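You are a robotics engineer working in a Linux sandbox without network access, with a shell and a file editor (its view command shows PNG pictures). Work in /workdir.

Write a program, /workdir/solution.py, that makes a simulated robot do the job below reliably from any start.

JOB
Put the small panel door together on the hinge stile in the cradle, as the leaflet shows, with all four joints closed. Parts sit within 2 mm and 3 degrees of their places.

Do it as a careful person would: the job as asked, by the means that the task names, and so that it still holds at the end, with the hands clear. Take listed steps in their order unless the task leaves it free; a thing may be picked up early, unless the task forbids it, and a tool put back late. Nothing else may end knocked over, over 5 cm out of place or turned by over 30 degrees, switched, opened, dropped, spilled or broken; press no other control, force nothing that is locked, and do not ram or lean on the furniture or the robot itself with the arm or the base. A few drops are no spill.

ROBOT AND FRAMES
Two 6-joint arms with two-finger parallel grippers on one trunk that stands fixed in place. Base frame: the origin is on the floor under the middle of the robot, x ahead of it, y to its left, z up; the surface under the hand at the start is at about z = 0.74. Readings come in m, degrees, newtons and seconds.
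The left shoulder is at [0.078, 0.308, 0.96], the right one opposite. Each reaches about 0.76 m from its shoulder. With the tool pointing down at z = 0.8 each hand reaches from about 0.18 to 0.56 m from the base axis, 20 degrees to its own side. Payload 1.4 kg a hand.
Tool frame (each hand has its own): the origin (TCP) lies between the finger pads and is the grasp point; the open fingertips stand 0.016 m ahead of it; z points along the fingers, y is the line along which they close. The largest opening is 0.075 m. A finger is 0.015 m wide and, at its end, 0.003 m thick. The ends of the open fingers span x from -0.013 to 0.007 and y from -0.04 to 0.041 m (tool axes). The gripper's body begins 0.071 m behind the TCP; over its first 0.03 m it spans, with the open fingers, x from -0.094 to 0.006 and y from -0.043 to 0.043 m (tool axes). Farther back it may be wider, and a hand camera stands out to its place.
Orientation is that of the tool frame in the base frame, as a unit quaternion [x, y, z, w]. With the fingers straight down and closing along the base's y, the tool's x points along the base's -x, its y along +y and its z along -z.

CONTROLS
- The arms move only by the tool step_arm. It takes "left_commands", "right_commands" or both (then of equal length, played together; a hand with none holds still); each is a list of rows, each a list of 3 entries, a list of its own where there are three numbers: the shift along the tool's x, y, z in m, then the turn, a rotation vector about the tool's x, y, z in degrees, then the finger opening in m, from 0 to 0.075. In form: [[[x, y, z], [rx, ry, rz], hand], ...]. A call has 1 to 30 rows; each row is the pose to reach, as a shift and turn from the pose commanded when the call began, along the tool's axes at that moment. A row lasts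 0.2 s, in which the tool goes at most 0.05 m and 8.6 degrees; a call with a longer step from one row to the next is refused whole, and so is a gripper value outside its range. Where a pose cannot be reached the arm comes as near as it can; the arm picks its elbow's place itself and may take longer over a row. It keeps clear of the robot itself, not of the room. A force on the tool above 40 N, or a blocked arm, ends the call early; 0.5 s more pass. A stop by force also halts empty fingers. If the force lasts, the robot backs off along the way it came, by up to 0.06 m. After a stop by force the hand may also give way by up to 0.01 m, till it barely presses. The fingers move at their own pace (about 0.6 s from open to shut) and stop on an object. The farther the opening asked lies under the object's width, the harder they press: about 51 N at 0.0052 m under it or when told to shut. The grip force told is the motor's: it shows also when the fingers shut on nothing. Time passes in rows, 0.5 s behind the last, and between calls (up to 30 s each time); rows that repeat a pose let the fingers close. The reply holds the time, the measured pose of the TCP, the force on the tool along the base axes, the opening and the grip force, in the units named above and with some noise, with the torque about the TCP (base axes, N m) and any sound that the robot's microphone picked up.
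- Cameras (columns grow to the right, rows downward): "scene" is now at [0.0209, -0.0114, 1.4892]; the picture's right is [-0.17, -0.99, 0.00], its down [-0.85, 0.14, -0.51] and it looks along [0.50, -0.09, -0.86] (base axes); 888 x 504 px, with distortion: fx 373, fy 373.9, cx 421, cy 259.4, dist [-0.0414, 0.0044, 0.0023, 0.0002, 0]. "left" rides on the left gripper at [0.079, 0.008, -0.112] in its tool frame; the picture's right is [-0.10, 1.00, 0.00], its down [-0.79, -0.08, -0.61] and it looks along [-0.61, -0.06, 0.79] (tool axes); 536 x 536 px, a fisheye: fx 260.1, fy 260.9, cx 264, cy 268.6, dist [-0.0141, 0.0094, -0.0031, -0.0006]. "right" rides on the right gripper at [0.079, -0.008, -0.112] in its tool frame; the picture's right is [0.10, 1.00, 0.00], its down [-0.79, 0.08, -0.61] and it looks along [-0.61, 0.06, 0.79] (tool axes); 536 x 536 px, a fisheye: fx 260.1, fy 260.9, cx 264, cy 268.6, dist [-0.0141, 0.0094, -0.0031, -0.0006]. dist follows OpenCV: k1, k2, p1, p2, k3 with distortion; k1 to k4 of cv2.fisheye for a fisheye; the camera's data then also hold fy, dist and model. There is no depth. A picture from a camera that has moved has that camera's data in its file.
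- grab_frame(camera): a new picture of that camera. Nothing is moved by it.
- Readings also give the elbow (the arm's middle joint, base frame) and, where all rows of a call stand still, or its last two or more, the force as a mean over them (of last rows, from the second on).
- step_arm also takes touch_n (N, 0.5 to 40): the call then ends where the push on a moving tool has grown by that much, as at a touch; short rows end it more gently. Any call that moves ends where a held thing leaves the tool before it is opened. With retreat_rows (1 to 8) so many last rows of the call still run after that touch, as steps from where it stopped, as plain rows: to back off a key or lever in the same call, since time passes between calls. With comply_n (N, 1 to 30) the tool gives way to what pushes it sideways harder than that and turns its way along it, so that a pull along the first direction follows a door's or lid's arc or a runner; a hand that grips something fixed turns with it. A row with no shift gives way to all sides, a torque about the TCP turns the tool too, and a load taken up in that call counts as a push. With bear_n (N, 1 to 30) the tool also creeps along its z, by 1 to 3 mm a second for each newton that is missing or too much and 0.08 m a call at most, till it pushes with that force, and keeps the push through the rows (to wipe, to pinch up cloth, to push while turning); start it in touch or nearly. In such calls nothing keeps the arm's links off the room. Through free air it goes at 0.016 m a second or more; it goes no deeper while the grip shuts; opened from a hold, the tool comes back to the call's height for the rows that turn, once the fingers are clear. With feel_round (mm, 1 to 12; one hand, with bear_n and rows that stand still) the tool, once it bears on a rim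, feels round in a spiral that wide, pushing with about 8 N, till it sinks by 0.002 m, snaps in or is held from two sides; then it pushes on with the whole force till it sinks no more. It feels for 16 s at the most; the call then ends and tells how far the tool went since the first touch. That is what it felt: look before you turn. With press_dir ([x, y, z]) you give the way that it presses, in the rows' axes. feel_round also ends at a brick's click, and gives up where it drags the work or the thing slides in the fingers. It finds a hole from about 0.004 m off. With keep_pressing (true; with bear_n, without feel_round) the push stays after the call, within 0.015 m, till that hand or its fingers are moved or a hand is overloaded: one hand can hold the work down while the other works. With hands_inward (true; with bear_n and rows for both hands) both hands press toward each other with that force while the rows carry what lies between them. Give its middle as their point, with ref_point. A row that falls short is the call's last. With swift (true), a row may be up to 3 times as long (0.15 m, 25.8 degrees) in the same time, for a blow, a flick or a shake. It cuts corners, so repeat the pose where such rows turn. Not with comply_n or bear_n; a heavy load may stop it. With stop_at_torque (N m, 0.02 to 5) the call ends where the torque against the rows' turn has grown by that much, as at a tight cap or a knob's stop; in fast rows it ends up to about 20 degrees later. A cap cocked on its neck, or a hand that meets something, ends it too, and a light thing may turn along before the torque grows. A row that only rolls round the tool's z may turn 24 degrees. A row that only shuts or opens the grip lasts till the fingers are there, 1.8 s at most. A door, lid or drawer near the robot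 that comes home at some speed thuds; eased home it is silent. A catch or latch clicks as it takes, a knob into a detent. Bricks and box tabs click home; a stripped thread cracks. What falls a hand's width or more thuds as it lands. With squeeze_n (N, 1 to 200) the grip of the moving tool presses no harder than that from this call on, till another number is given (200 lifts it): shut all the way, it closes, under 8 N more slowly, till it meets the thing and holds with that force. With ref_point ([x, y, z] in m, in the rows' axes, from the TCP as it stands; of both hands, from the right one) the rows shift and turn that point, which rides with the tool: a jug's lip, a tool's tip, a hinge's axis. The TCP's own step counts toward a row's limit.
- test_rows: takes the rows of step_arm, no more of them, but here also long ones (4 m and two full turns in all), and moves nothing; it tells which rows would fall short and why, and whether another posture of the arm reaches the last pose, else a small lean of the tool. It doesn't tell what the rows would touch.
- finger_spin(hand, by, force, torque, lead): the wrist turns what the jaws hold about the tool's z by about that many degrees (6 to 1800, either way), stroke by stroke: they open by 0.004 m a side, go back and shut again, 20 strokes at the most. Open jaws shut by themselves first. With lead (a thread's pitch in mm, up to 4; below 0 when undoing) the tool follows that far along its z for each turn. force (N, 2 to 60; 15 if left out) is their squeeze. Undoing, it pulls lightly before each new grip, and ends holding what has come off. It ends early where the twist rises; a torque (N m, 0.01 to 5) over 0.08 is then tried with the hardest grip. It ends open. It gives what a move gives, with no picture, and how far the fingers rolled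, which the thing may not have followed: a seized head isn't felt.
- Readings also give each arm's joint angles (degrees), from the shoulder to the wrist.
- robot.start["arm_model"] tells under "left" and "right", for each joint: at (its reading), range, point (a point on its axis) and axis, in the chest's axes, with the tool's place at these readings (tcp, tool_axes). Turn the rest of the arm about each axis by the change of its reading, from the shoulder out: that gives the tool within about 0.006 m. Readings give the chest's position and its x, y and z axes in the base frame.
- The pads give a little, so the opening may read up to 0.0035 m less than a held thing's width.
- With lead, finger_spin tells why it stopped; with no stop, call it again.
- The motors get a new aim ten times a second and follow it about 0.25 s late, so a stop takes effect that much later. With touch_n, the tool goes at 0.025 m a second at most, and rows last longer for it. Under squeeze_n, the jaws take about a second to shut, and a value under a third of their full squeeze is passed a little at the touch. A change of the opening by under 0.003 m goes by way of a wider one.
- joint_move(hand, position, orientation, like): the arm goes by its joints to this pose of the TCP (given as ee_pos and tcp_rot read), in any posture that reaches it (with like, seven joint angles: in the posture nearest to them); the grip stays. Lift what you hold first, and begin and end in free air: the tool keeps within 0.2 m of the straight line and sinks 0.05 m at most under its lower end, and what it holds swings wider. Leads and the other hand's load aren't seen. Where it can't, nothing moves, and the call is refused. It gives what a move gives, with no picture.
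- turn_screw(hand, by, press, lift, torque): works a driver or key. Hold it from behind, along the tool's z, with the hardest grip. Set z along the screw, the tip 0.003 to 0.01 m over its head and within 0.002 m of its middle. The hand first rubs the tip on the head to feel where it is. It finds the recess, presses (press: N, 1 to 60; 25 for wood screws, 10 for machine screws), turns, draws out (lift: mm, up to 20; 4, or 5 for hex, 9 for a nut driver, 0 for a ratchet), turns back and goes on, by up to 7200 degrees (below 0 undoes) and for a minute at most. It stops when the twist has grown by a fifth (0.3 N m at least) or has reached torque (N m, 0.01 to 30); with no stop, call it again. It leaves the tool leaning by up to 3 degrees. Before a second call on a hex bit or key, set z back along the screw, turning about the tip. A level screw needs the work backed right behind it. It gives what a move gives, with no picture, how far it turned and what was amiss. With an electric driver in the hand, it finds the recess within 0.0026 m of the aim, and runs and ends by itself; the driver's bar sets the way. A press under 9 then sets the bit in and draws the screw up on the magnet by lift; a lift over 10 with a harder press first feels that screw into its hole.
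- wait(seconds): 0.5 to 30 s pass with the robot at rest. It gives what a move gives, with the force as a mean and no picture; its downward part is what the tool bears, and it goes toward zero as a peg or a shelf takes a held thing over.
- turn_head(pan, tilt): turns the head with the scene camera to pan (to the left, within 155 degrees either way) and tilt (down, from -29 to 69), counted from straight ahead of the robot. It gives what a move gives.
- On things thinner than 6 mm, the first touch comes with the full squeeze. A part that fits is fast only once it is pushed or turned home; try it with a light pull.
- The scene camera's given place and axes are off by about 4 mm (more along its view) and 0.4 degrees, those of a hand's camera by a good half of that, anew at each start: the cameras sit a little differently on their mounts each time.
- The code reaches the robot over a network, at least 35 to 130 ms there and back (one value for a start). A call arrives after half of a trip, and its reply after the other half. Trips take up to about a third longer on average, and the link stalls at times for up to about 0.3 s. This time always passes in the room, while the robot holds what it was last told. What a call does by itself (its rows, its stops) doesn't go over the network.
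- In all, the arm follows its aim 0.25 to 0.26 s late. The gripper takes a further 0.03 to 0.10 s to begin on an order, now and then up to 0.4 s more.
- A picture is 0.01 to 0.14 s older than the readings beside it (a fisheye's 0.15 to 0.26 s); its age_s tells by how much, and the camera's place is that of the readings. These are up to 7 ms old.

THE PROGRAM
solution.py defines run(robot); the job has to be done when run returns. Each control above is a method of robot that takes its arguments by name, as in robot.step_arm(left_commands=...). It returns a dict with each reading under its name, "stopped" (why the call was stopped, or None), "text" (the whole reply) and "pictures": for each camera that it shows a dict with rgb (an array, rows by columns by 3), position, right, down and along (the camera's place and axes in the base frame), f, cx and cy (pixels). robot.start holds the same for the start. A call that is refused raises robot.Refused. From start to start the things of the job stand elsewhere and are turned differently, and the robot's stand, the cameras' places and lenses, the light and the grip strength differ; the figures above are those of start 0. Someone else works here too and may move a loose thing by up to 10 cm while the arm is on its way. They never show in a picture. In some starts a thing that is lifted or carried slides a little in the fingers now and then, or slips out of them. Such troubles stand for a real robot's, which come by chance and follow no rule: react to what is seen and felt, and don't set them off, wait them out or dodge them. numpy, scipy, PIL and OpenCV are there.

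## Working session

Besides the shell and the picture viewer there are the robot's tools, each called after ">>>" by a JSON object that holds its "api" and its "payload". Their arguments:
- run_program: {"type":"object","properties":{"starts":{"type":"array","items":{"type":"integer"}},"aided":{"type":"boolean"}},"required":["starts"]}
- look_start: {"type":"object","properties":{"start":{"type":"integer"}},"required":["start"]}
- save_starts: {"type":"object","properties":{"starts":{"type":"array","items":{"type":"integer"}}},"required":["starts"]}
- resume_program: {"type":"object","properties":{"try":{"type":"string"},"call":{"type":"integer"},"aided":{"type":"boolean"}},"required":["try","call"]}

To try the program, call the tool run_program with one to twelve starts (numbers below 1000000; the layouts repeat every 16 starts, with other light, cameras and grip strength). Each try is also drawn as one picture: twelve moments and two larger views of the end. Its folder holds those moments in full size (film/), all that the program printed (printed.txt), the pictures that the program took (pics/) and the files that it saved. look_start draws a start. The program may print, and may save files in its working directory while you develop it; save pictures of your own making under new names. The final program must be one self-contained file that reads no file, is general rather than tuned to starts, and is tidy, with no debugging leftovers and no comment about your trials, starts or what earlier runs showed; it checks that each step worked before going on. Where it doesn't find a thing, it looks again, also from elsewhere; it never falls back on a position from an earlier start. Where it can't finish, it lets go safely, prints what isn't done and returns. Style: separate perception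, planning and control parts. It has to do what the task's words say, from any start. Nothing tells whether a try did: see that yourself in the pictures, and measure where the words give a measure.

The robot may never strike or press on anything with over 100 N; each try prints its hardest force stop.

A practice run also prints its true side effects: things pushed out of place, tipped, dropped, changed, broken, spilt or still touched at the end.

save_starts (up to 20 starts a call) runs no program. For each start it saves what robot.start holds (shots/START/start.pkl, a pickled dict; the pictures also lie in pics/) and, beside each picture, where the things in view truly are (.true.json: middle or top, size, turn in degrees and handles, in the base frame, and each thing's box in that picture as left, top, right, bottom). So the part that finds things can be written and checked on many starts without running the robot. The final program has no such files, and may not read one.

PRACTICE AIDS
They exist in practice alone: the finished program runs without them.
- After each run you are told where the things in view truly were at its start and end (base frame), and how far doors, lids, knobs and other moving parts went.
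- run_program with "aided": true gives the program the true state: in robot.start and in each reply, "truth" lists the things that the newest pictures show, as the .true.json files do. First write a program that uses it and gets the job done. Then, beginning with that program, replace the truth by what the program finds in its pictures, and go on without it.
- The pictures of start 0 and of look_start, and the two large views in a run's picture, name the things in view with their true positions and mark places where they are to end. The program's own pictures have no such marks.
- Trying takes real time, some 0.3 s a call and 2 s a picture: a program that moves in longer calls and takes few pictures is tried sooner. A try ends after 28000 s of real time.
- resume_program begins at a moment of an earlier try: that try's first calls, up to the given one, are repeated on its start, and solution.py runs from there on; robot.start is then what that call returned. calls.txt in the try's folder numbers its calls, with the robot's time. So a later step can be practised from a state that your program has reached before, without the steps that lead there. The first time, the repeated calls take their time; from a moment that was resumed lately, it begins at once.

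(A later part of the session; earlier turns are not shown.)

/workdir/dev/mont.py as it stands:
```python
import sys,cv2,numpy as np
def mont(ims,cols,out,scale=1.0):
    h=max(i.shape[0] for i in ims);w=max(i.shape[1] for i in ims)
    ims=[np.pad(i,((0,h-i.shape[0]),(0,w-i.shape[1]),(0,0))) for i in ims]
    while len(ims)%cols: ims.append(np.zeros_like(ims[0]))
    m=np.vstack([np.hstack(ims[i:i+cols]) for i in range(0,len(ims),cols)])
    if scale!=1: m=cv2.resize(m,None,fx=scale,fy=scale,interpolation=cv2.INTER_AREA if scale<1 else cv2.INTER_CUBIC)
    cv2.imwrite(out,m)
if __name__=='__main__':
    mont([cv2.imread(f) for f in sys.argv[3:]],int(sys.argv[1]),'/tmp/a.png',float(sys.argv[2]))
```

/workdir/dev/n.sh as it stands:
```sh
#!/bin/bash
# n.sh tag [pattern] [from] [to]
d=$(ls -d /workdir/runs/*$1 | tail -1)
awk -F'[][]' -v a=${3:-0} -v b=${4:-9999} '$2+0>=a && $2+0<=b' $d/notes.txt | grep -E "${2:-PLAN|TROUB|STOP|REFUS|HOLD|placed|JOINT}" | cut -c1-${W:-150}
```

```bash
cd /workdir/dev; cat p6_survey.py p6z_sight.py
```

```text
# ======================================================================================================
# Perception: finding things on the bench
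# ======================================================================================================

class Bench:
    """The outline of the green bench top, whose front edge is the only one that a hand may reach round."""

    BORDER, UNDERCUT = 0.016, 0.08

    def __init__(self, view):
        green = ndimage.binary_opening((view.table * view.free > 0.5) & (view.light > -1.1), iterations=3)
        labels, count = ndimage.label(green)
        if not count:
            raise Trouble('the bench is not in view')
        areas = np.bincount(labels.ravel())[1:]
        pixels = np.argwhere(np.isin(labels, 1 + np.flatnonzero(areas > 0.06 * areas.max())))[::3, ::-1]
        points = view.on_plane(pixels, TABLE_Z)
        corners = cv2.convexHull(points[np.hypot(points[:, 0], points[:, 1]) < 1.3, :2].astype(np.float32))[:, 0]
        sides = np.roll(corners, -1, 0) - corners
        self.inward = directions(sides[:, ::-1] * [-1, 1])
        self.levels, self.front = (corners * self.inward).sum(1), np.argmin(sides[:, 1])

    def inside(self, points):
        """How far inside the rim each of the points lies."""
        return (points[..., :2] @ self.inward.T - self.levels).min(-1)

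    def overhang(self, points):
        return self.levels[self.front] - points[..., :2] @ self.inward[self.front]

    def distance(self, points):
        out, high = self.overhang(points) - self.BORDER, points[..., 2] - TABLE_Z
        return np.where(out > 0, np.minimum(np.hypot(out, np.maximum(high, 0)), high + self.UNDERCUT), high)


class Clues:
    """For each pixel and material of a view, how much it speaks for or against a thing not yet known."""

    def __init__(self, view, known, bench):
        self.view = view
        claimed = np.zeros(view.maps.shape, np.float32)
        for body in known:
            outlines = [view.project(apply(body.T, wire(corners))) for corners in body.shape.corners]
            for material, pixels in zip(body.shape.materials, outlines):
                claimed[..., material] = np.maximum(claimed[..., material], view.paint([pixels], 1))
            if body.shape is LEAFLET_STAND:
                claimed[..., WOOD] = np.maximum(claimed[..., WOOD], 0.6 * view.paint(outlines))
        grid = np.stack(np.meshgrid(*[np.arange(1, n, 3) for n in view.size]), -1)
        over_bench = bench.inside(view.on_plane(grid, TABLE_Z)).reshape(grid.shape[:2]) > 0.003
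        over_bench = cv2.resize(over_bench.astype(np.float32), tuple(view.size), interpolation=cv2.INTER_NEAREST)
        against = (1 - view.maps) * ((0.4 + 1.1 * view.table) * (1 - claimed.max(-1)))[..., None]
        self.gain = ((view.maps * (1 - claimed) * over_bench[..., None] - against) * view.free[..., None]).astype(np.float32)

    def rate(self, shape, poses):
        """Share of the shape's skin that would account for unexplained pixels, for each of a stack of poses."""
        seen = inv(self.view.T) @ poses
        points, eyes = place(seen, shape.skin).astype(np.float32), np.linalg.inv(seen)[:, :3, 3]
        facing = (eyes @ shape.skin_normal.T - (shape.skin * shape.skin_normal).sum(1)) / np.sqrt((points ** 2).sum(-1))
        gain = sample(self.gain, self.view.image_of(points))[:, np.arange(len(shape.skin)), shape.skin_material]
        return 3 * (gain * np.maximum(facing, 0)).mean(1)


def overlap(shape, poses, bodies):
    """How deep the shape would stick in the bench or the bodies, for each of a stack of poses."""
    points = place(poses, np.vstack([shape.skin[:120], *shape.corners]))
    depth = (TABLE_Z - points[..., 2]).max(1)
    for body in bodies:
        depth = np.maximum(depth, -body.distance(points).min(1))
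    return np.maximum(depth, 0)


def lies_under(part, bodies):
    """Whether lifting the part would take another one along."""
    lifted = np.array([shifted(part.T, height * UP) for height in (0.015, 0.03)])
    return overlap(part.shape, lifted, [body for body in bodies if body.shape in (RAIL, PANEL, STILE)]).max() > 2 * MM


def spun(poses, yaw, shift):
    """Each of a stack of poses turned about the vertical through its origin, and shifted."""
    moved = poses.copy()
    moved[:, :3, :3] = Rotation.from_rotvec(np.outer(yaw, UP)).as_matrix() @ poses[:, :3, :3]
    moved[:, :3, 3] += shift
    return moved


def rough_poses(clues, shape, known, near=None, keep=8):
    """Resting poses at which a shape would account for most of what the views leave unexplained."""
    random, first, count = np.random.default_rng(0), clues[0], 1500 * (2 + len(STANCES[shape]))
    seeds = np.argwhere(first.gain[..., np.unique(shape.materials)].max(-1) > 0.3)[:, ::-1]
    if near is not None and len(seeds):
        seeds = seeds[np.linalg.norm(first.view.on_plane(seeds, near[0][2]) - near[0], axis=1) < near[1]]
    if not len(seeds):
        return []
    kinds = random.integers(len(STANCES[shape]), size=count)
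    poses = np.array(STANCES[shape])[kinds]
    spots = first.view.on_plane(random.choice(seeds, count), poses[:, 2, 3])
    poses = spun(poses, random.uniform(0, 2 * np.pi, count), spots * [1, 1, 0])
    aside = np.einsum('kij,kj->ki', poses[:, :3, :3], random.choice(shape.skin, count)) * [0.8, 0.8, 0]
    poses[::3, :3, 3] += aside[::3]

    def rate(stack):
        return np.concatenate([np.mean([c.rate(shape, stack[i:i + 1000]) for c in clues], 0) for i in range(0, len(stack), 1000)])

    def distinct(poses, scores, kinds, limit):
        chosen, ends = [], place(poses, np.diag(shape.bounds[1]))
        for i in np.argsort(-scores)[:600]:
            middle, axes = poses[chosen, :3, 3] - poses[i, :3, 3], ends[chosen] - ends[i]
            if not ((kinds[chosen] == kinds[i]) & (np.linalg.norm(middle, axis=1) < 0.012) & (np.linalg.norm(axes, axis=2).max(1, initial=0) < 0.03)).any():
                chosen.append(i)
        return chosen[:limit]

    chosen = distinct(poses, rate(poses), kinds, 60)
    poses, kinds = poses[chosen], kinds[chosen]
    for scale in (1, 1, 0.5, 0.5, 0.25, 0.12):
        steps = random.normal(size=(len(poses), 16, 3)) * scale * (np.arange(16) > 0)[:, None]
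        trials = spun(np.repeat(poses, 16, 0), 8 * DEG * steps[..., 2].ravel(), (steps * [0.008, 0.008, 0]).reshape(-1, 3))
        scores = rate(trials).reshape(-1, 16)
        poses, scores = trials.reshape(-1, 16, 4, 4)[np.arange(len(poses)), scores.argmax(1)], scores.max(1)
    scores -= 15 * np.maximum(overlap(shape, poses, known) - 3 * MM, 0)
    return list(poses[distinct(poses, scores, kinds, keep)])


def lies_square(T, shape):
    return np.abs(T[2, :3]).max() > 0.998 and abs((shape.corners @ T[2, :3]).min() + T[2, 3] - TABLE_Z) < 2 * MM


def find(name, shape, views, known, bench, near=None, least=0.6):
    """The body of that shape which best accounts for what the known ones leave unexplained, or None."""
    clues, best = [Clues(view, known, bench) for view in views], (least, None)
    for T in rough_poses(clues, shape, known, near):
        body, square = Body(name, shape, T), lies_square(T, shape) or shape is LEAFLET
        fit = Fit(views, [body], known).loosen(body, spread([5, 5, 0.5], [0.5, 0.5, 4]) if square else spread([8, 8, 6], [8, 8, 5])).solve()
        body.cov = fit.covariance(body) + (spread([2, 2, 0.3], [0.3, 0.3, 0.5]) if square else spread(3, 3))
        share = np.mean([c.rate(shape, body.T[None])[0] for c in clues])
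        score = share + fit.support()[0] + 0.08 * square - 15 * max(overlap(shape, body.T[None], known)[0] - 3 * MM, 0)
        body.dbg = (share, *fit.support(), score)  #D
        body.doubtful = score < 1.5 or not square
        if score > best[0]:
            best = score, body
    return best[1]


def agreement(view, body, bodies):
    """The share of a body's visible skin that has its colour in the view; 1 where too little of it is visible."""
    shape = body.shape
    points = apply(body.T, shape.skin + 0.3 * MM * shape.skin_normal)
    facing = (directions(view.T[:3, 3] - points) * (shape.skin_normal @ body.T[:3, :3].T)).sum(1)
    pixels = view.project(points)
    seen = (facing > 0.25) & (sample(view.free, pixels) > 0.99) & view.unhidden(points, bodies)
    if seen.sum() < 8:
        return 1.0
    colours = sample(view.maps, pixels[seen])
    colours[:, WHITE] = 1 - sample(view.table, pixels[seen])
    colours += sample(view.blank, pixels[seen])[:, None]
    return float(np.minimum(2 * colours[np.arange(seen.sum()), shape.skin_material[seen]], 1).mean())


def groove_evidence(view, rail, bodies):
    """How much a view speaks for the groove being in the rail's +x face rather than in its -x face."""
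    total, across, eye = 0.0, np.linspace(-7, 7, 15) * MM, apply(inv(rail.T), view.T[:3, 3])
    for s in (1, -1):
        points = apply(rail.T, [[(s * 22.6 * MM, y, z) for y in across] for z in np.linspace(-46, 46, 16) * MM])
        pixels = view.project(points)
        seen = (view.unhidden(points.reshape(-1, 3), bodies).reshape(points.shape[:2]) & (sample(view.free, pixels) > 0.99)).all(1)
        span = np.abs((pixels[:, -1] - pixels[:, 0]) @ (directions(pixels[-1, 7] - pixels[0, 7] + 1e-6)[::-1] * [1, -1]))
        seen &= span > 4
        if seen.sum() > 3:
            profile = np.median(np.log(sample(view.colour, pixels[seen])[..., 0] + 5), 0)
            lips = np.interp(np.arange(15), [1.5, 12.5], [profile[1:3].mean(), profile[12:14].mean()])
            stripe, frontal = np.abs(lips - profile)[4:11].max(), abs(eye[1]) < abs(eye[0]) - 0.0225
            total += s * seen.mean() * min(span[seen].mean() / 12, 1) ** 2 * np.clip((stripe - 0.18) / 0.08, -1 if frontal else -0.25, 2)
    return total


class Sight:
    """Keeps the poses of the things on the bench, of the hands and of what they hold up to date."""

    def __init__(self, robot, arms):
        self.robot, self.arms = robot, arms
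        self.bodies, self.bench, self.scene, self.tints, self.stocked = [], None, None, {}, False

    def named(self, name):
        return next((body for body in self.bodies if body.name == name), None)

    def besides(self, *excluded):
        return [body for body in self.bodies if body not in excluded]

    def take(self, camera):
        """A new view in which the arms are masked."""
        view = View(self.robot.grab_frame(camera=camera)['pictures'][camera], self.tints.get(camera))
        self.tints[camera], view.arm = view.tint, self.arms.get(camera)
        if view.arm:
            view.q = joints(camera, view.read @ inv(camera_mount(camera)))
            view.T = view.arm.calibration.camera(view.q)
            view.cover([view.image_of(apply(inv(camera_mount(camera)), wire(piece))) for piece in hand_outline(view.arm.width)], 3)
        return view

    def mask_arms(self, view):
        shell = Rotation.random(40, random_state=0).apply(EX)
        for arm in self.arms.values():
            if arm is not view.arm:
                centres, radii = (np.concatenate(v) for v in zip(arm.links(), (apply(arm.tool, CAMERA_BALLS[:, :3]), CAMERA_BALLS[:, 3])))
                pieces = [apply(arm.tool, wire(piece)) for piece in hand_outline(arm.width)] + list(centres[:, None] + radii[:, None, None] * shell)
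                ahead = [(piece - view.T[:3, 3]) @ view.T[:3, 2] > 0.01 for piece in pieces]
                view.cover([view.project(piece[keep]) for piece, keep in zip(pieces, ahead) if keep.sum() > 3], 4)
        return view

    def loads(self):
        return [arm.held for arm in self.arms.values() if arm.load]

    def overview(self):
        """A new view from the head, set in line with what is known."""
        self.scene = self.mask_arms(self.take('scene'))
        if self.bench is None:
            self.bench = Bench(self.scene)
        Fit([self.scene], self._landmarks()).loosen(self.scene, spread(4, 0.4)).solve()
        return self.scene

    def discover(self, name, views, near=None):
        """Searches the views for a thing. If it is there, that replaces what was known of it."""
        old, filled = self.named(name), name == 'panel rest' and not self.stocked
        known = self.besides(old) + self.loads()
        body = find(name, FULL_REST if filled else THINGS[name], views, known, self.bench, near)
        note('discover', name, body and (np.round(body.dbg, 2).tolist(), body.T[:3, 3] / MM, body.T[2, :3] * 10))  #D
        if body is None:
            return None
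        body.shape = LEAFLET_STAND if name == 'leaflet' else THINGS[name]
        if name == 'cradle':
            body.T = frame([*body.T[:2, 3], STANCES[CRADLE][0][2, 3]], UP, body.T[:3, 1] * np.sign(body.T[0, 1]))
        self.bodies = self.besides(old) + [body]
        if filled:
            self.stocked = True
            self.bodies += [Body(part, THINGS[part], body.T @ pose(None, SLOTS[THINGS[part]]), spread([4, 2, 0.5], [1.5, 0.3, 1], body.T))
                            for part in ('panel', 'stile')]
        return body

    def missing(self):
        return [name for name in THINGS if not self.named(name) and name not in [load.name for load in self.loads()]]

    def take_stock(self, views):
        """Drops what is no longer where it was, and searches the views for all that is missing."""
        shares = {body: agreement(views[0], body, self.bodies + self.loads()) for body in self._landmarks(self.named('cradle'))}
        note('stock', ' '.join(f'{b.name}:{s:.2f}' for b, s in shares.items()))  #D
        doubted = [body for body, share in shares.items() if share < 0.7]
        self.bodies = self.besides(*doubted)
        for name in THINGS:
            if name in self.missing() and (self.stocked or name not in ('panel', 'stile')):
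                self.discover(name, views)
        self.bodies += [body for body in doubted if shares[body] > 0.45 and not self.named(body.name)]

    def confirms(self, body, fit):
        """Whether the pictures of a fit show the body where it is thought to be."""
        support, count = fit.support(body)
        share = min(agreement(view, body, fit.all) for view in fit.views)
        note('  confirms', body.name, round(support, 2), count, round(share, 2))  #D
        return share > (0.6 if support > 0.5 else 0.75) and (support > (0.1 if body.shape is PANEL else 0.25) or count < 12)

    def _landmarks(self, *excluded):
        return [body for body in self.besides(*excluded) if body.shape is not LEAFLET_STAND]

    def _follow_slip(self, arm, body, views, others):
        """Sets a held body where the views show it, in case it has slid or pivoted between the pads."""
        axes, expected = np.kron(np.eye(2), arm.tool[:3, :3]), body.T
        lever, cov = axes @ np.block([[np.eye(3), -skew(arm.load.T[:3, 3])], [np.zeros((3, 3)), np.eye(3)]]), axes @ body.cov @ axes.T
        near = Fit(views, [body], others).loosen(body, cov).solve((3, 1.5))
        trials = [(near.worth() + 5, body.T, cov)]
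        for slide, pivot in ((9, 2), (5, 15)) * (near.weakest(body) < 0.5):
            body.T, wide = expected, cov + lever @ spread([slide, 1, slide], [1, pivot, 1]) @ lever.T
            trials.append((align(body, wide, views, [body], others), body.T, wide))
        _, body.T, body.cov = max(trials, key=lambda trial: trial[0])

    def look(self, arms, unsure=()):
        """Takes a picture with each of the arms' cameras and fits everything in them. Returns the fit."""
        views, priors = [self.take(arm.side) for arm in arms], {}
        for view in views:
            calibration = view.arm.calibration
            local = calibration.local
            priors[view] = calibration.doubt(view.q), inv(local) @ view.T
            self.mask_arms(view)
            align(view, priors[view][0], [view], self._landmarks(*unsure), [*unsure, *self.loads()], priors[view][1])
        held = {view: view.arm.load.at(view.T @ inv(view.arm.calibration.mount) @ view.arm.load.T) for view in views if view.arm.load}
        things = self._landmarks() + list(held.values())
        others = [body for body in self.bodies if body not in things] + [arm.held for arm in self.arms.values() if arm.load and arm not in arms]
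        before = {body: body.T for body in things}
        for body in unsure:
            align(body, body.cov, views, [body], [b for b in things + others if b is not body])
        for view, body in held.items():
            self._follow_slip(view.arm, body, views, [b for b in things + others if b is not body])
        fit = Fit(views, things, others)
        for view in views:
            fit.loosen(view, *priors[view])
        for body in self._landmarks(self.named('cradle')):
            fit.loosen(body, *(body.anchor if body.anchor and body not in unsure else (body.cov, before[body])))
        for view, body in held.items():
            fit.loosen(body, body.cov, inv(view.arm.calibration.mount) @ view.arm.load.T, view)
        fit.solve((2, 1.2, 0.8))
        for body in self._landmarks(self.named('cradle')):
            if fit.support(body)[0] > 0.3:
                body.cov = fit.covariance(body) + spread(0.7, 0.3)
            else:
                body.T = before[body]
        for view in views:
            view.arm.calibration.learn(view.q, view.T, fit.covariance(view))
        for view, body in held.items():
            view.arm.load.T = view.arm.calibration.mount @ inv(view.T) @ body.T
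            view.arm.load.cov = spread(1.2, 0.8)
            view.arm.load.doubtful = not self.confirms(body, fit) or fit.weakest(body) < 0.15
        for body, kept in [(body, body) for body in self.bodies] + [(body, view.arm.load) for view, body in held.items()]:
            if body.shape is RAIL and fit.support(body)[0] > 0.4:
                kept.groove = np.clip(kept.groove + sum(groove_evidence(view, body, fit.all) for view in views), -6, 6)
        dump_faces(self, fit)  #D
        note('look', [a.side[0] for a in arms], [f'{difference(v.T, priors[v][1]) / ([MM] * 3 + [DEG] * 3)}' for v in views], ' '.join(f'{b.name[:1] + b.name[-1]}:{fit.support(b)[0]:.2f}/{fit.support(b)[1]}' for b in things if fit.support(b)[1]))  #D
        snap(fit)  #D
        return fit
```

```bash
cd /workdir/dev; W=220 ./n.sh 019_start64 | head -40; echo; W=220 ./n.sh 019_start72 | head -40
```

```text
[35] PLAN rail 2 -2.5 drag l by [-60. 180.  45.] tilt 43 w0.055
[49] PLAN rail 2 -1.6 drag l by [ 0. 45. 30.] tilt 20 w0.055
[62] PLAN rail 2 -1.0 take l w45/73 at[  0 -11 -16] tilt0; fit l x0.1 z[ 0 10  0] short 0
[82] TROUBLE the right arm is held back
[90] HOLDING rail 2 True
[143] placed [0.3 0.3 1.  0.3 0.3 1. ] est-true [ 0.9 -1.1  1. ] tilt 0
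[153] PLAN rail 1 -0.5 take l w45/73 at[ 0 13 -3] tilt23; fit l x-0.1 z[ 0  9 -4] short 0
[208] placed [0.2 0.3 0.3 0.2 0.3 0.3] est-true [-0.2  1.9  0.3] tilt 0
[211] PLAN panel -1.1 take r w6/34 at[-38   0  41] tilt52; fit r x0.0 z[-8  0 -6] short 12
[276] placed [-0. -0.  0. -0. -0.  0.] est-true [-5.2 14.9 16. ] tilt 0
[276] TROUBLE the panel is not where it was put
[283] TROUBLE found no way to bring the panel to its place
[294] PLAN panel -2.1 take r w6/34 at[-31   0  44] tilt1; lay [ 0.5 -0.4]
[299] TROUBLE the panel is not where it was
[311] PLAN panel -3.1 drag l by [-90. -30. -45.] tilt 20 w0.055
[323] TROUBLE the panel is not where it was

[48] PLAN rail 1 -2.6 take l w45/73 at[  0  11 -46] tilt8; lay [ 0.5 -0. ]
[58] TROUBLE the rail 1 is not where it was
[87] PLAN rail 1 -0.6 take l w45/63 at[ 0  2 47] tilt0; fit l x0.1 z[ 0 10  0] short 0
[139] placed [ 0.1 -0.4  0.8  0.1 -0.4  0.8] est-true [-0.4 -0.7  0.8] tilt 180
[142] PLAN rail 2 -2.4 take l w45/63 at[ 0 -6 -7] tilt67; HAND [ 0.4 -0.1  0.9] to w19 at[ 8  0 48]; fit r x-0.1 z[-10   0  -1] short 0
[155] TROUBLE the rail 2 is not where it was
[173] PLAN rail 2 -2.2 take l w45/73 at[ 0 13  3] tilt22; lay [0.5 0.1]
[198] placed [ 2.4 -2.8  0.1  2.4 -2.8  0.1] est-true [-0.2 -0.6  0.6] tilt 90
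[206] PLAN rail 2 -0.9 take l w45/73 at[  0  11 -16] tilt1; fit l x-0.1 z[ 0 10  0] short 0
[272] placed [0.5 0.2 0.1 0.5 0.2 0.1] est-true [0.5 0.4 0.1] tilt 180
[276] PLAN panel -3.0 take r w6/34 at[-4  0 16] tilt29; lay [ 0.5 -0.2]
[332] placed [-0.5  0.2  0.8 -0.6  0.6  1.4] est-true [1.4 0.8 0.4] tilt 0
[335] PLAN panel -2.2 take r w6/34 at[-68   0  24] tilt45; fit r x0.0 z[-7  0 -7] short 40
[336] TROUBLE no clear way for the right arm
[341] PLAN panel -2.2 take r w6/34 at[-68   0  24] tilt45; fit r x0.0 z[-7  0 -7] short 40
[342] TROUBLE no clear way for the right arm
[347] PLAN panel -2.2 take r w6/34 at[-68   0  24] tilt45; fit r x0.0 z[-7  0 -7] short 40
[348] TROUBLE no clear way for the right arm
```

```bash
cd /workdir/dev; W=230 ./n.sh 019_start64 . 62 92; echo ....; W=230 ./n.sh 019_start64 . 211 280
```

```text
[62] stock panel rest:0.99 panel:1.00 stile:1.00 rail rest:1.00 rail 1:1.00 rail 2:1.00
[62] groove rail 1 3.1 true 1.0
[62] groove rail 2 6.0 true 1.0
[62] PLAN rail 2 -1.0 take l w45/73 at[  0 -11 -16] tilt0; fit l x0.1 z[ 0 10  0] short 0
[67] look ['l'] ['[ 2.8 -0.3  1.1  0.2 -0.  -0. ]'] rt:0.76/199 r1:0.40/91 r2:0.68/135
[67]   confirms rail 2 0.68 135 1.0
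[69]   settle [-0.3 -1.6 17.2 -7.5 -2.3 -1.7] 7.5mm 0.85 bias [ -0.3   0.3 -11.4   3.8  -0.4   0.6]
[70] look ['l'] ['[ 0.8 -0.2  0.6  0.  -0.1 -0.1]'] rt:0.71/153 r1:0.33/90 r2:0.63/149
[70]   confirms rail 2 0.63 149 1.0
[71]   settle [-0.6  0.4 -9.   5.8  1.2  0. ] 4.1mm 0.31 bias [-0.5 -0.5  2.4 -2.3 -1.6 -0.2]
[73] look ['l'] ['[ 0.7 -0.2  0.6  0.1 -0.2 -0. ]'] rt:0.71/181 r1:0.41/90 r2:0.68/195
[73]   confirms rail 2 0.68 195 1.0
[73] before close [ 0.4  0.3  0.7 -0.1 -0.1 -0.1]
[74] width 0.0443
[76]   confirms rail 2 0.58 157 1.0
[76] look ['l'] ['[ 0.4 -1.3  0.5  0.  -0.1 -0.1]'] rt:0.74/174 r1:0.36/90 r2:0.58/157
[76] in hand [-1.2 -0.1 -2.6  0.5  0.1 -0.7] est-true [-1.3  4.4  2.5] tilt 90
[78]   settle [ -1.   -5.3  -0.9 -10.7   0.2  -3.4] 9.4mm 1.39 bias [-0.7 -1.3 -0.5  0.9 -1.   0.6]
[82]   settle [ -66.9  184.9  -34.4 -117.5   58.3   -5.5] 121.6mm 10.11 bias [-1.4 -0.2 -1.1 -0.2 -1.9 -0.9]
[82] TROUBLE the right arm is held back
[85]   confirms rail 2 0.57 157 0.99
[85] look ['l'] ['[ 0.1 -0.6 -1.4  0.2  0.  -0.2]'] ce:0.54/7 pt:0.63/14 pl:0.42/52 r2:0.57/157
[90] stock panel rest:1.00 panel:1.00 stile:1.00 rail rest:1.00 rail 1:1.00
[90] HOLDING rail 2 True
....
[211] stock panel rest:1.00 panel:1.00 stile:1.00 rail rest:1.00 rail 2:0.99 rail 1:1.00
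[211] PLAN panel -1.1 take r w6/34 at[-38   0  41] tilt52; fit r x0.0 z[-8  0 -6] short 12
[216] look ['r'] ['[ 0.9  0.7 -2.1  0.1  0.6 -0.1]'] ce:0.62/99 pt:0.66/111 pl:0.51/139 se:0.61/80 r2:0.52/130
[216]   confirms panel 0.51 139 1.0
[219] look ['r'] ['[ 0.3  0.6 -0.6  0.   0.3  0. ]'] ce:0.57/112 pt:0.68/114 pl:0.45/175 se:0.67/87 r2:0.53/129
[219]   confirms panel 0.45 175 1.0
[221] look ['r'] ['[ 0.4  0.4 -0.4  0.   0.3  0. ]'] ce:0.55/96 pt:0.68/126 pl:0.48/150 se:0.61/83 r2:0.49/129
[221]   confirms panel 0.48 150 1.0
[224] look ['r'] ['[0.3 1.1 0.1 0.  0.1 0.1]'] ce:0.57/75 pt:0.68/135 pl:0.47/152 se:0.53/78 r2:0.47/106
[224]   confirms panel 0.47 152 1.0
[224] before close [-0.8  0.9  0.7  0.1 -0.6  0.1]
[225] width 0.0052
[227]   confirms panel 0.51 143 1.0
[227] look ['r'] ['[-0.   0.3 -0.4  0.   0.2 -0. ]'] ce:0.59/79 pt:0.62/137 se:0.61/78 r2:0.52/130 pl:0.51/143
[227] in hand [-1.4 -0.2 -1.4 -0.3 -0.1  0.2] est-true [ 1.5 -5.   2.2] tilt 2
[229]   settle [ 0.8 -4.4  6.3 16.4 -7.6  2.1] 8.8mm 2.15 bias [0.3 0.6 0.2 0.1 0.7 0.6]
[230]   settle [-0.7 -1.6 -9.7 14.2 -2.9 -4. ] 6.3mm 0.32 bias [ 0.6 -2.9  5.3 13.2 -5.3  1.7]
[232] watcher [ -72.5 -176.3   -1.9] own [1. 0. 0.]
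[234]   confirms panel 0.4 291 1.0
[234] look ['r', 'l'] ['[ 1.  -2.8 -0.3 -0.  -0.3 -0.1]', '[-1.5  0.4 -0.6 -0.2  0.1 -0.2]'] ce:0.69/81 se:0.59/19 rt:0.75/46 r2:0.60/137 r1:0.52/135 pl:0.40/291
[234]     feet [  5.2   6.  134.6   5.    4.1 144. ] tilt [-0.3  2.7 -0.5] F [ 0.6 -0.8  0.4] est-true [ 0.3 -0.3  0.2] tilt 3
[238]   confirms panel 0.42 263 1.0
[238] look ['r', 'l'] ['[ 0.7 -2.  -0.6 -0.  -0.2 -0.1]', '[-1.1  0.2 -0.2 -0.1  0.1 -0.2]'] ce:0.71/88 se:0.68/19 rt:0.76/43 r2:0.65/129 r1:0.55/156 pl:0.42/263
[238]     feet [  2.1   1.  138.7   2.    0.3 144.4] tilt [ 0.1  1.6 -0.2] F [ 0.4  0.1 -1.2] est-true [-0.7 -0.3 -0.5] tilt 2
[240]   settle [ -1.2   3.2 -10.5  -2.5  -2.2   1.6] 4.8mm 0.90 bias [ 0.6 -4.8 -1.3 30.3 -7.7 -0.3]
[242]   confirms panel 0.39 266 1.0
[242] look ['r', 'l'] ['[ 0.9 -1.3  0.3 -0.1 -0.4 -0.1]', '[-1.3  0.1 -0.4 -0.1  0.1 -0.2]'] ce:0.70/98 se:0.67/19 rt:0.75/37 r2:0.66/129 r1:0.59/185 pl:0.39/266
[242]     feet [ -0.2  -5.2 141.7  -0.2  -4.6 142.8] tilt [0.7 0.3 0.2] F [-0.3  1.4 -1.6] est-true [-0.5 -1.1  0.2] tilt 1
[243]   settle [ 0.4  4.6  3.6  3.   0.9 -0.1] 5.6mm 1.12 bias [ 0.  -2.3 -9.7 29.  -8.8  0.5]
[246]   confirms panel 0.42 266 1.0
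[246] look ['r', 'l'] ['[ 1.3 -1.6  0.3 -0.1 -0.5 -0.1]', '[-1.2  0.1 -0.3 -0.1  0.2 -0.1]'] ce:0.71/82 se:0.66/19 rt:0.76/41 r2:0.65/128 r1:0.56/165 pl:0.42/266
[246]     feet [ -0.3  -1.5 143.   -0.3  -1.6 143.3] tilt [ 0.4  0.1 -0. ] F [-1.5  1.2 -1.8] est-true [-0.4 -1.1 -0.9] tilt 0
[250]   confirms panel 0.42 267 1.0
[250] look ['r', 'l'] ['[ 1.2 -1.   0.3  0.  -0.5  0. ]', '[-1.1  0.1 -0.2 -0.1  0.2 -0.1]'] ce:0.72/81 se:0.62/18 rt:0.76/41 r2:0.65/128 r1:0.55/166 pl:0.42/267
[250]     feet [ -0.3  -1.9 144.2  -0.3  -1.4 144.6] tilt [0.1 0.1 0.1] F [ 1.8 -0.3 -0.2] est-true [-0.4 -0.5  0.4] tilt 0
[250] CHECKPOINT hover_pl
[250]   station [131. 131.]
[253]   confirms panel 0.42 267 1.0
[253] look ['r', 'l'] ['[ 0.1 -1.2 -0.2 -0.1  0.  -0. ]', '[-1.1  0.1 -0.5 -0.   0.1 -0.2]'] ce:0.67/94 se:0.71/18 rt:0.75/30 r2:0.62/136 r1:0.59/213 pl:0.42/267
[253]     feet [  1.6 -17.2 126.6   1.6 -17.4 127.5] tilt [ 3.7  0.3 -0.1] F [-0.3 -0.2 -0.5] est-true [-0.9 -0.3 -0.1] tilt 4
[253]   station [122. 126.]
[256]   confirms panel 0.43 328 1.0
[256] look ['r', 'l'] ['[ 0.3 -0.7 -0.1 -0.   0.  -0. ]', '[-1.   0.1 -0.6  0.   0.1 -0.2]'] ce:0.65/103 se:0.57/18 rt:0.76/30 r2:0.59/137 r1:0.58/213 pl:0.43/328
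[256]     feet [  1.9 -16.3 124.3   1.9 -15.6 128.8] tilt [2.7 1.3 0.2] F [-0.6  0.7 -0.2] est-true [-0.7 -0.1 -0.5] tilt 3
[256]   station [112. 120.]
[259]   confirms panel 0.45 267 1.0
[259] look ['r', 'l'] ['[ 0.1 -1.7 -0.  -0.1  0.1 -0.2]', '[-1.1 -0.  -0.7  0.  -0.  -0.1]'] ce:0.67/105 se:0.62/18 rt:0.75/29 r2:0.58/145 r1:0.59/198 pl:0.45/267
[259]     feet [  2.6 -16.9 112.6   2.4 -16.9 121.8] tilt [ 3.1  2.6 -0.1] F [-0.3 -0.1 -0.9] est-true [-0.5 -0.6  0.1] tilt 4
[259]   station [108. 110.]
[262]   confirms panel 0.44 272 1.0
[262] look ['r', 'l'] ['[ 0.1 -0.7  0.2 -0.   0.1 -0.1]', '[-1.2 -0.3 -0.8  0.  -0.  -0.1]'] ce:0.66/90 se:0.52/18 rt:0.76/31 r2:0.55/145 r1:0.59/188 pl:0.44/272
[262]     feet [  0.5 -18.  108.5   0.5 -17.6 111.5] tilt [2.8 0.9 0.1] F [-0.9  0.9 -1.4] est-true [-0.6 -0.8 -0.1] tilt 3
[262]   station [60. 60.]
[265]   confirms panel 0.45 260 1.0
[265] look ['r', 'l'] ['[ 0.2 -1.3 -0.4 -0.1  0.2 -0.2]', '[-1.1 -0.6 -0.9  0.1 -0.1 -0. ]'] ce:0.62/23 se:0.52/18 rt:0.78/16 r2:0.49/163 r1:0.52/91 pl:0.45/260
[265]     feet [  1.1 -15.7  57.2   1.1 -15.8  58.8] tilt [ 3.1  0.5 -0. ] F [-0.4 -0.1 -1.6] est-true [-0.6 -0.4 -0.1] tilt 3
[265]   station [13. 13.]
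[268]   confirms panel 0.58 151 1.0
[268] look ['r', 'l'] ['[-0.8 -0.5 -0.1 -0.  -0.1  0. ]', '[-0.9 -0.2 -0.2 -0.   0.1 -0.1]'] ce:0.69/40 se:0.47/18 rt:0.72/17 r2:0.53/120 r1:0.47/31 pl:0.58/151
[268]     feet [  1.3 -16.1  15.3   1.3 -15.2  16. ] tilt [2.3 0.2 0.3] F [ 1.5  0.8 -1.4] est-true [-0.1 -1.2 -0.4] tilt 2
[268]   station [12. 12.]
[271]   confirms panel 0.55 169 1.0
[271] look ['r', 'l'] ['[-0.3 -0.1 -0.3  0.  -0.1  0.1]', '[-0.9 -0.3 -0.4 -0.1  0.1 -0.1]'] ce:0.68/38 se:0.72/18 rt:0.79/15 r2:0.58/117 r1:0.45/32 pl:0.55/169
[271]     feet [  0.7 -18.7  13.    0.7 -18.   13.2] tilt [3.2 0.1 0.2] F [ 0.4 -0.5  0.3] est-true [-1.5 -0.9  0. ] tilt 3
[274]   settle [ -0.1   3.8   3.1 -30.5   7.3   1.2] 10.8mm 2.38 bias [-0.  -3.8 -2.9 30.6 -8.5 -0.6]
[276] look ['r', 'l'] ['[ 0.3  1.  -0.4  0.2 -0.  -0. ]', '[-1.7 -0.7 -0.1 -0.1  0.2 -0.1]'] ce:0.51/109 se:0.60/18 rt:0.60/33 r2:0.40/234 r1:0.35/112 pl:0.03/98
[276]   confirms panel 0.03 98 1.0
[276] placed [-0. -0.  0. -0. -0.  0.] est-true [-5.2 14.9 16. ] tilt 0
[276] TROUBLE the panel is not where it was put
```

```bash
cd /workdir/dev; cat /tmp/l2.py; cat dv.py; cat v.py; python /tmp/l2.py 019_start64 right 78 84; python /tmp/l2.py 019_start64 right 226 254
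```

```text
import sys;sys.path.insert(0,'/workdir/dev')
from dv import *
L=getlog(sys.argv[1]);side=sys.argv[2];a,b=int(sys.argv[3]),int(sys.argv[4])
def P(r): return pose(Rotation.from_quat(r[side+'_tcp_rot']).as_matrix(),r[side+'_ee_pos'])
cmd=P(L[0][2]);notes=collections.defaultdict(list)
for l in open(rundir(sys.argv[1])+'/notes.txt'):
    if ' feet' in l or ('look' in l): notes[int(l[1:l.index(']')])].append(l[l.index(']')+1:].strip()[:(75 if 'feet' in l else 48)])
for i,(n,k,r) in enumerate(L):
    if 'refused' in r: continue
    if n=='joint_move' and k['hand']==side: cmd=pose(Rotation.from_quat(k['orientation']).as_matrix(),k['position'])
    if n=='step_arm' and side+'_commands' in k:
        c=k[side+'_commands'][-1];cmd=cmd@pose(rot(np.array(c[1])*DEG),c[0])
        if r['stopped']: cmd=P(r)
        if a<=i<=b: print(i,len(k[side+'_commands']),'cmd',cmd[:3,3]*1e3,'read',P(r)[:3,3]*1e3,'dq',(joints(side,cmd)-joints(side,P(r)))/DEG)
    if a<=i<=b and notes[i]: print('     ',notes[i])
import glob,os,pickle,sys,json,time
_d=os.path.dirname(os.path.abspath(__file__))
for _f in sorted(glob.glob(_d+'/p[0-9]*_*.py')): exec(compile(open(_f).read(),_f,'exec'))
from mont import mont
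np.set_printoptions(precision=2,suppress=True,linewidth=170)
exec(open(_d+'/d_show.py').read())
def frames(run,cam=None):
    L=pickle.load(open(glob.glob(f'{_d}/../runs/{run}*/log.pkl')[0],'rb'));last=None;out=[]
    for n,kw,r in L:
        if 'left_ee_pos' in r: last=r
        for c,p in r.get('pictures',{}).items():
            if cam in (None,c): out.append((c,p,last,kw))
    return out
def mkview(c,p,last):
    v=View(p);v.side=None if c=='scene' else c
    if v.side:
        v.q=joints(c,v.read@inv(camera_mount(c)))
        v.cover([v.image_of(apply(inv(camera_mount(c)),wire(h))) for h in hand_outline(last[c+'_grip_width'])],3)
    return v
def armcov(v,deg=2.):
    J=jacobian(v.side,v.q,v.T[:3,3]);return J@np.diag((np.array([.5,.5,.5,1,1,1])*deg*DEG)**2)@J.T+spread(2,.3)
def localize(v,bodies,cov,others=()):
    T0=v.T.copy();best=None
    for T in search(v,cov,[v],bodies,others):
        v.T=T;f=Fit([v],bodies,others).loosen(v,cov,T0).solve();s=f.support()
        if best is None or s[0]*s[1]>best[0]: best=(s[0]*s[1],v.T,s,f)
    v.T=best[1];return best[2]
def dims(fits,shape,fixed,names=None):
    """joint solve of plane offsets of a shape"""
    planes=sorted({(k,round(p[k]*1000,2)) for p,q,n1,n2,c in shape.lines for k in range(3) if p[k]==q[k]})
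    P=len(planes);H=np.eye(P)*1e4;g=np.zeros(P)
    for f in fits:
        n=6*len(f.nodes);A=np.zeros((n+P,n+P));b=np.zeros(n+P);A[:n,:n]=np.linalg.inv(f.cov)-f.seen
        for e in f.edges:
            pts,gap,w=e.residuals(1.2);sl=e.gradient(pts);J=np.zeros((len(pts),n+P))
            for node,sg in ((e.body,1),(e.view,-1)):
                if node in f.nodes: J[:,f._columns(node)]=sg*np.hstack([sl,np.cross(pts-node.T[:3,3],sl)])
            if e.body.shape is shape:
                loc=sl@e.body.T[:3,:3]
                for j,(k,c) in enumerate(planes):
                    m=(np.abs(e.local[:,k]*1000-c)<1e-3)&(shape.along[e.index,k]==0);J[m,n+j]=loc[m,k]
            A+=(J.T*w)@J/.36;b+=(J.T*w)@gap/.36
        K=A[n:,:n]@np.linalg.inv(A[:n,:n]);H+=A[n:,n:]-K@A[:n,n:];g+=b[n:]-K@b[:n]
    for j,p in enumerate(planes):
        if p in fixed: H[j,j]+=1e12
    C=np.linalg.inv(H);d=C@g
    print('  '.join(f"{'xyz'[k]}{c:g}:{c+x*1e3:.2f}({s*1e3:.2f})" for (k,c),x,s in zip(planes,d,np.sqrt(np.diag(C)))))
def Y(yaw,p): return pose(rot(UP*yaw*DEG),p)
def truth(i):
    T={}
    for c in ['scene','left','right']:
        for t in json.load(open(f'{_d}/../shots/{i}/pics/000_{c}.true.json'))['things']: T[(t['name'],tuple(t['centre']))]=t
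    B={};rails=[]
    for t in T.values():
        n,c=t['name'],np.array(t['centre'])
        if n=='hinge stile': B['cradle']=Body('cradle',CRADLE,Y(t['yaw'],[*c[:2],.797]))
        elif n=='door rail': rails.append(t)
        else:
            k,sh={'plywood panel':('panel',PANEL),'plain stile':('stile',STILE),'rail rest':('rail rest',RAIL_REST),'panel rest':('panel rest',PANEL_REST)}[n];B[k]=Body(k,sh,Y(t['yaw'],c))
    if 'cradle' not in B: B['cradle']=Body('cradle',CRADLE,Y(-90,{3:[.55,-.01,.797],9:[.55,.04,.797]}[i]))
    return B,rails

def rundir(tag):
    return sorted(glob.glob(f'{_d}/../runs/*{tag}'))[-1]
def getlog(tag): return pickle.load(open(rundir(tag)+'/log.pkl','rb'))

class _Dummy:
    Refused=type('Refused',(Exception,),{})
def state(tag,label):
    return restore(_Dummy(),tag,label)
# v.py tag call [call...] -> /tmp/a.jpg of the fit pictures
import cv2,numpy as np,glob,sys
d=sorted(glob.glob('/workdir/runs/*'+sys.argv[1]))[-1]
a=[cv2.imread(f)[:820] for c in sys.argv[2:] for f in sorted(glob.glob(f'{d}/fit{int(c):03d}_*.jpg'))]
n=min(len(a),2 if len(a) in(2,4) else 3);a+=[a[0]*0]*(-len(a)%n)
im=np.vstack([np.hstack(a[i:i+n]) for i in range(0,len(a),n)]);s=min(1,1400/im.shape[1])
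cv2.imwrite('/tmp/a.jpg',cv2.resize(im,None,fx=s,fy=s,interpolation=cv2.INTER_AREA))
80 30 cmd [416.31 -58.21 951.3 ] read [417.1 -55.7 956.8] dq [0.02 0.68 0.26 0.31 0.5  0.17]
81 6 cmd [474.01 -84.28 844.43] read [410.9 -53.1 949.8] dq [ -6.83  18.81  -2.69 -12.45   6.25  -0.66]
82 12 cmd [474.01 -84.28 844.43] read [410.9 -55.3 944.6] dq [ -6.83  18.47  -3.55 -11.77   5.64  -0.65]
226 16 cmd [ 500.35 -378.4   898.09] read [ 495.2 -376.6  890.1] dq [-0.08 -0.38 -0.2  -1.27  0.05 -0.21]
      ["look ['r'] ['[-0.   0.3 -0.4  0.   0.2 -0. ]'] c"]
228 29 cmd [ 502.04 -149.25 1051.4 ] read [ 504.2 -152.3 1049.5] dq [ 0.06  0.93 -1.64  1.79 -1.21 -0.37]
229 12 cmd [ 502.04 -149.25 1051.4 ] read [ 510.7 -150.9 1051.4] dq [ 0.1  -0.38  0.65  1.65 -0.68  0.27]
230 12 cmd [ 495.29 -148.17 1052.14] read [ 505.1 -149.1 1046.6] dq [-0.   -0.45 -0.45  2.75 -0.82 -0.23]
      ["look ['r', 'l'] ['[ 1.  -2.8 -0.3 -0.  -0.3 -0.1", 'feet [  5.2   6.  134.6   5.    4.1 144. ] tilt [-0.3  2.7 -0.5] F [ 0.6 -0']
235 13 cmd [ 491.74 -148.38 1054.57] read [ 502.  -150.7 1047.7] dq [ 0.14 -0.53 -0.53  2.71 -0.88  0.37]
236 12 cmd [ 490.94 -147.74 1055.93] read [ 501.4 -148.3 1049.2] dq [-0.05 -0.4  -0.79  3.3  -0.81 -0.42]
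      ["look ['r', 'l'] ['[ 0.7 -2.  -0.6 -0.  -0.2 -0.1", 'feet [  2.1   1.  138.7   2.    0.3 144.4] tilt [ 0.1  1.6 -0.2] F [ 0.4  0']
239 12 cmd [ 490.25 -148.44 1058.18] read [ 501.7 -150.  1054. ] dq [ 0.1  -0.54  0.02  2.9  -0.74  0.03]
240 12 cmd [ 489.17 -148.26 1055.98] read [ 496.9 -149.4 1048.4] dq [-0.06 -0.17 -1.18  2.78 -0.99  0.13]
      ["look ['r', 'l'] ['[ 0.9 -1.3  0.3 -0.1 -0.4 -0.1", 'feet [ -0.2  -5.2 141.7  -0.2  -4.6 142.8] tilt [0.7 0.3 0.2] F [-0.3  1.4 ']
243 12 cmd [ 491.56 -148.96 1057.85] read [ 501.4 -150.3 1056.6] dq [ 0.04  0.23 -0.61  3.21 -0.79  0.04]
244 12 cmd [ 490.75 -148.96 1053.67] read [ 499.2 -149.5 1049.4] dq [-0.09  0.12 -1.    3.13 -0.86 -0.2 ]
      ["look ['r', 'l'] ['[ 1.3 -1.6  0.3 -0.1 -0.5 -0.1", 'feet [ -0.3  -1.5 143.   -0.3  -1.6 143.3] tilt [ 0.4  0.1 -0. ] F [-1.5  1']
247 12 cmd [ 491.36 -149.01 1055.12] read [ 503.2 -149.9 1050.6] dq [-0.01 -0.56  0.    3.15 -0.82 -0.2 ]
248 12 cmd [ 488.97 -149.1  1055.71] read [ 499.  -150.4 1050.8] dq [ 0.02 -0.33 -0.4   2.89 -0.86  0.02]
      ["look ['r', 'l'] ['[ 1.2 -1.   0.3  0.  -0.5  0. ", 'feet [ -0.3  -1.9 144.2  -0.3  -1.4 144.6] tilt [0.1 0.1 0.1] F [ 1.8 -0.3 ']
251 13 cmd [ 489.3  -149.8  1041.92] read [ 490.8 -151.3 1033. ] dq [-0.04 -0.63 -0.58  0.59 -0.9  -0.3 ]
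      ["look ['r', 'l'] ['[ 0.1 -1.2 -0.2 -0.1  0.  -0. ", 'feet [  1.6 -17.2 126.6   1.6 -17.4 127.5] tilt [ 3.7  0.3 -0.1] F [-0.3 -0']
254 12 cmd [ 490.36 -146.99 1035.92] read [ 490.2 -149.7 1033. ] dq [ 0.11 -0.36  0.36 -0.73 -0.84  0.45]
```

```bash
cd /workdir/dev; cat d_log.py d_show.py; ls ../runs/019_start64 | head -30; ls ../runs/019_start64/film
```

```text
import pickle as _pickle, traceback as _tb, time as _time
np.set_printoptions(precision=1,suppress=True,linewidth=170)
class _Logged:
    def __init__(s,r):
        s._r=r;s.start=r.start;s.Refused=r.Refused;s.log=[('start',{},r.start)]
    def __getattr__(s,n):
        f=getattr(s._r,n)
        def g(**k):
            try: r=f(**k)
            except s.Refused as e:
                s.log.append((n,k,{'refused':str(e)}));note('REFUSED',n,str(e)[:200]);raise
            s.log.append((n,k,r))
            if r.get('stopped'): note('STOP',str(r['stopped'])[:150])
            return r
        return g
_run=run
def run(robot):
    global _calls,_OUT
    r=_Logged(robot);t=_time.process_time();_OUT=getattr(robot,'out','.') if type(robot).__name__=='Replay' else '.';_calls=lambda:len(r.log)-1
    try: _run(r)
    except Exception as e: print('CRASH',repr(e)[:200],[(f.name,f.lineno) for f in _tb.extract_tb(e.__traceback__)][-5:])
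    finally:
        if _OUT=='.': _pickle.dump(r.log,open('log.pkl','wb'))
        print('calls',len(r.log)-1,'cpu',round(_time.process_time()-t))
def show(view,bodies,S=2,crop=None,others=(),pad=25):
    im=view.lens['rgb'][...,::-1].copy()
    im[view.free<.5]=(im[view.free<.5]*.6+[60,0,40]).astype(np.uint8)
    im=cv2.resize(im,None,fx=S,fy=S,interpolation=cv2.INTER_CUBIC);allp=[]
    for b in bodies:
        e=Edges(view,b,[*bodies,*others],spacing=3)
        if not len(e): continue
        e.measure(3);_,gap,w=e.residuals(.8);allp.append(e.pixels)
        for u,ww in zip(e.pixels,w):
            cv2.circle(im,tuple(np.round(((u+.5)*S-.5)*16).astype(int)),16,(255,255,0) if ww>.15 else (255,0,255),-1,cv2.LINE_AA,4)
    if crop is True and allp:
        a=np.vstack(allp);lo=np.maximum(a.min(0)-pad,0).astype(int);hi=(a.max(0)+pad).astype(int);crop=(*lo,*hi)
    if crop and crop is not True: im=im[int(crop[1]*S):int(crop[3]*S),int(crop[0]*S):int(crop[2]*S)]
    return im
def fitto(im,w,h):
    s=min(w/im.shape[1],h/im.shape[0]);return cv2.resize(im,None,fx=s,fy=s,interpolation=cv2.INTER_AREA if s<1 else cv2.INTER_CUBIC)

_NOTES=[];_SNAP=[0]
def note(*a):
    line=f'[{_calls()}] '+' '.join(str(x) for x in a)
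    if _OUT:
        with open(_OUT+'/notes.txt','a') as f: f.write(line+'\n')
    else: print(line)
_calls=lambda:0
_OUT=None
def snap(fit):
    for v in fit.views:
        _SNAP[0]+=1
        cv2.imwrite(f'{_OUT or "/tmp"}/fit{_calls():03d}_{_SNAP[0]%10}.jpg',show(v,fit.bodies,2,others=[b for b in fit.all if b not in fit.bodies]))
import pickle as _pk
def checkpoint(job,label):
    job=JOB
    names={id(v):k for k,v in globals().items() if isinstance(v,(Shape,type)) and getattr(v,'__module__','')!='builtins' and k[0]!='_' and k[0].isupper() and k!='Rotation'}
    class P(_pk.Pickler):
        def persistent_id(s,o):
            if o is job.robot: return 'robot'
            if isinstance(o,(Fit,)): return 'None'
            return names.get(id(o))
    with open(f'{_OUT}/state_{label}.pkl','wb') as f: P(f).dump(job)
    note('CHECKPOINT',label)
def restore(robot,tag,label):
    import glob
    class U(_pk.Unpickler):
        def persistent_load(s,k): return robot if k=='robot' else None if k=='None' else globals()[k]
    job=U(open(sorted(glob.glob(f'/workdir/runs/{tag}*'))[-1]+f'/state_{label}.pkl','rb')).load();globals()['JOB']=job
    return job
def truths(job):
    out=[]
    for n,k,r in JOB.robot.log[::-1][:60]:
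        if 'truth' in r and n in ('grab_frame','start'): out+=r['truth'] if isinstance(r['truth'],list) else r['truth']['things']
    return out
def tru(job,b):
    """true centre of body b relative to the hinge stile, cradle axes, mm"""
    T=truths(job);name={'r':'door rail','p':'plywood panel','s':'plain stile'}[b.name[0]];C=job.sight.named('cradle').T
    h=[t for t in T if t['name']=='hinge stile']
    if h: job._h=np.array([*h[0]['centre'][:2],.797])
    if not hasattr(job,'_h'): return ''
    for t in T:
        d=(t['centre']-job._h)@C[:3,:3];mine=apply(inv(C),b.T[:3,3])
        if t['name']==name and np.linalg.norm(d-mine)<.04: return f"est-true {(mine-d)*1e3} tilt {t['tilt']}"
    return 'no truth'
def true_groove(job,b):
    T=[t for t in truths(job) if t['name']=='door rail' and np.linalg.norm(t['centre']-b.T[:3,3])<.022]
    if not T: return 0
    T.sort(key=lambda t:np.linalg.norm(t['centre']-b.T[:3,3]))
    y=T[0]['yaw']*DEG;return np.round(np.cos(y)*b.T[0,0]+np.sin(y)*b.T[1,0])
def say(p,part,C):
    o=f'{p.merit:.1f} '
    for s in p.steps:
        if s[0]=='take': g=s[2];o+=f"take {s[1][0]} w{g.width*1e3:.0f}/{g.opening*1e3:.0f} at{(g.T[:3,3]*1e3).round().astype(int)} tilt{np.degrees(np.arccos(-(part.T@g.T)[2,2])):.0f}; "
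        elif s[0]=='fit' and len(s[2].goals)==1: o+=f'lay {s[3][:2,3]}'
        elif s[0]=='fit': o+=f"fit {s[1][0]} x{apply(inv(C),s[3][:3,3])[0]:.1f} z{(10*(inv(C)@s[3]@g.T)[:3,2]).round().astype(int)} short {s[4]*1e3:.0f}"
        
        elif s[0]=='hand_over': g=s[3];o+=f"HAND {s[2][:3,3]} to w{g.width*1e3:.0f} at{(g.T[:3,3]*1e3).round().astype(int)}; "
        else: o+=s[0]+' '+s[1][0]+f' by {difference(s[2][-1]@inv(s[2][0])@part.T,part.T)[[0,1,5]]/[MM,MM,DEG]} tilt {np.degrees(np.arccos(-s[2][0][2,2])):.0f} w{s[3]}'
    return o

def dump_faces(sight,fit):
    if not _OUT: return
    for b in fit.bodies:
        if b.shape is not RAIL or fit.support(b)[0]<.4: continue
        g=(b.groove>3 or b not in sight.bodies) or true_groove(JOB,b)
        for v in fit.views:
            for s in (1,-1):
                P=apply(b.T,[[(s*22.6*MM,y,z) for y in np.linspace(-12,12,49)*MM] for z in np.linspace(-52,52,36)*MM]);px=v.project(P)
                seen=(v.unhidden(P.reshape(-1,3),fit.all).reshape(P.shape[:2])&(sample(v.free,px)>.99))[:,8:-8].all(1)
                if seen.sum()>5:
                    with open(_OUT+'/faces.pkl','ab') as f: _pk.dump(dict(call=_calls(),label=int(g)*s,held=b not in sight.bodies,rgb=sample(v.lens['rgb'].astype(np.float32),px),seen=seen,px=px,eye=apply(inv(b.T),v.T[:3,3]),up=b.T[2,:3],s=s),f)
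calls.txt
faces.pkl
film
film.png
fit009_1.jpg
fit012_2.jpg
fit015_3.jpg
fit020_4.jpg
fit023_5.jpg
fit026_6.jpg
fit029_7.jpg
fit032_8.jpg
fit035_9.jpg
fit040_0.jpg
fit047_1.jpg
fit054_2.jpg
fit060_3.jpg
fit067_4.jpg
fit070_5.jpg
fit073_6.jpg
fit076_7.jpg
fit085_8.jpg
fit097_0.jpg
fit097_9.jpg
fit101_1.jpg
fit101_2.jpg
fit105_3.jpg
fit105_4.jpg
fit109_5.jpg
fit109_6.jpg
00_0s.png
01_43s.png
02_75s.png
03_136s.png
04_192s.png
05_234s.png
06_318s.png
07_401s.png
08_538s.png
09_731s.png
10_786s.png
11_876s.png
```

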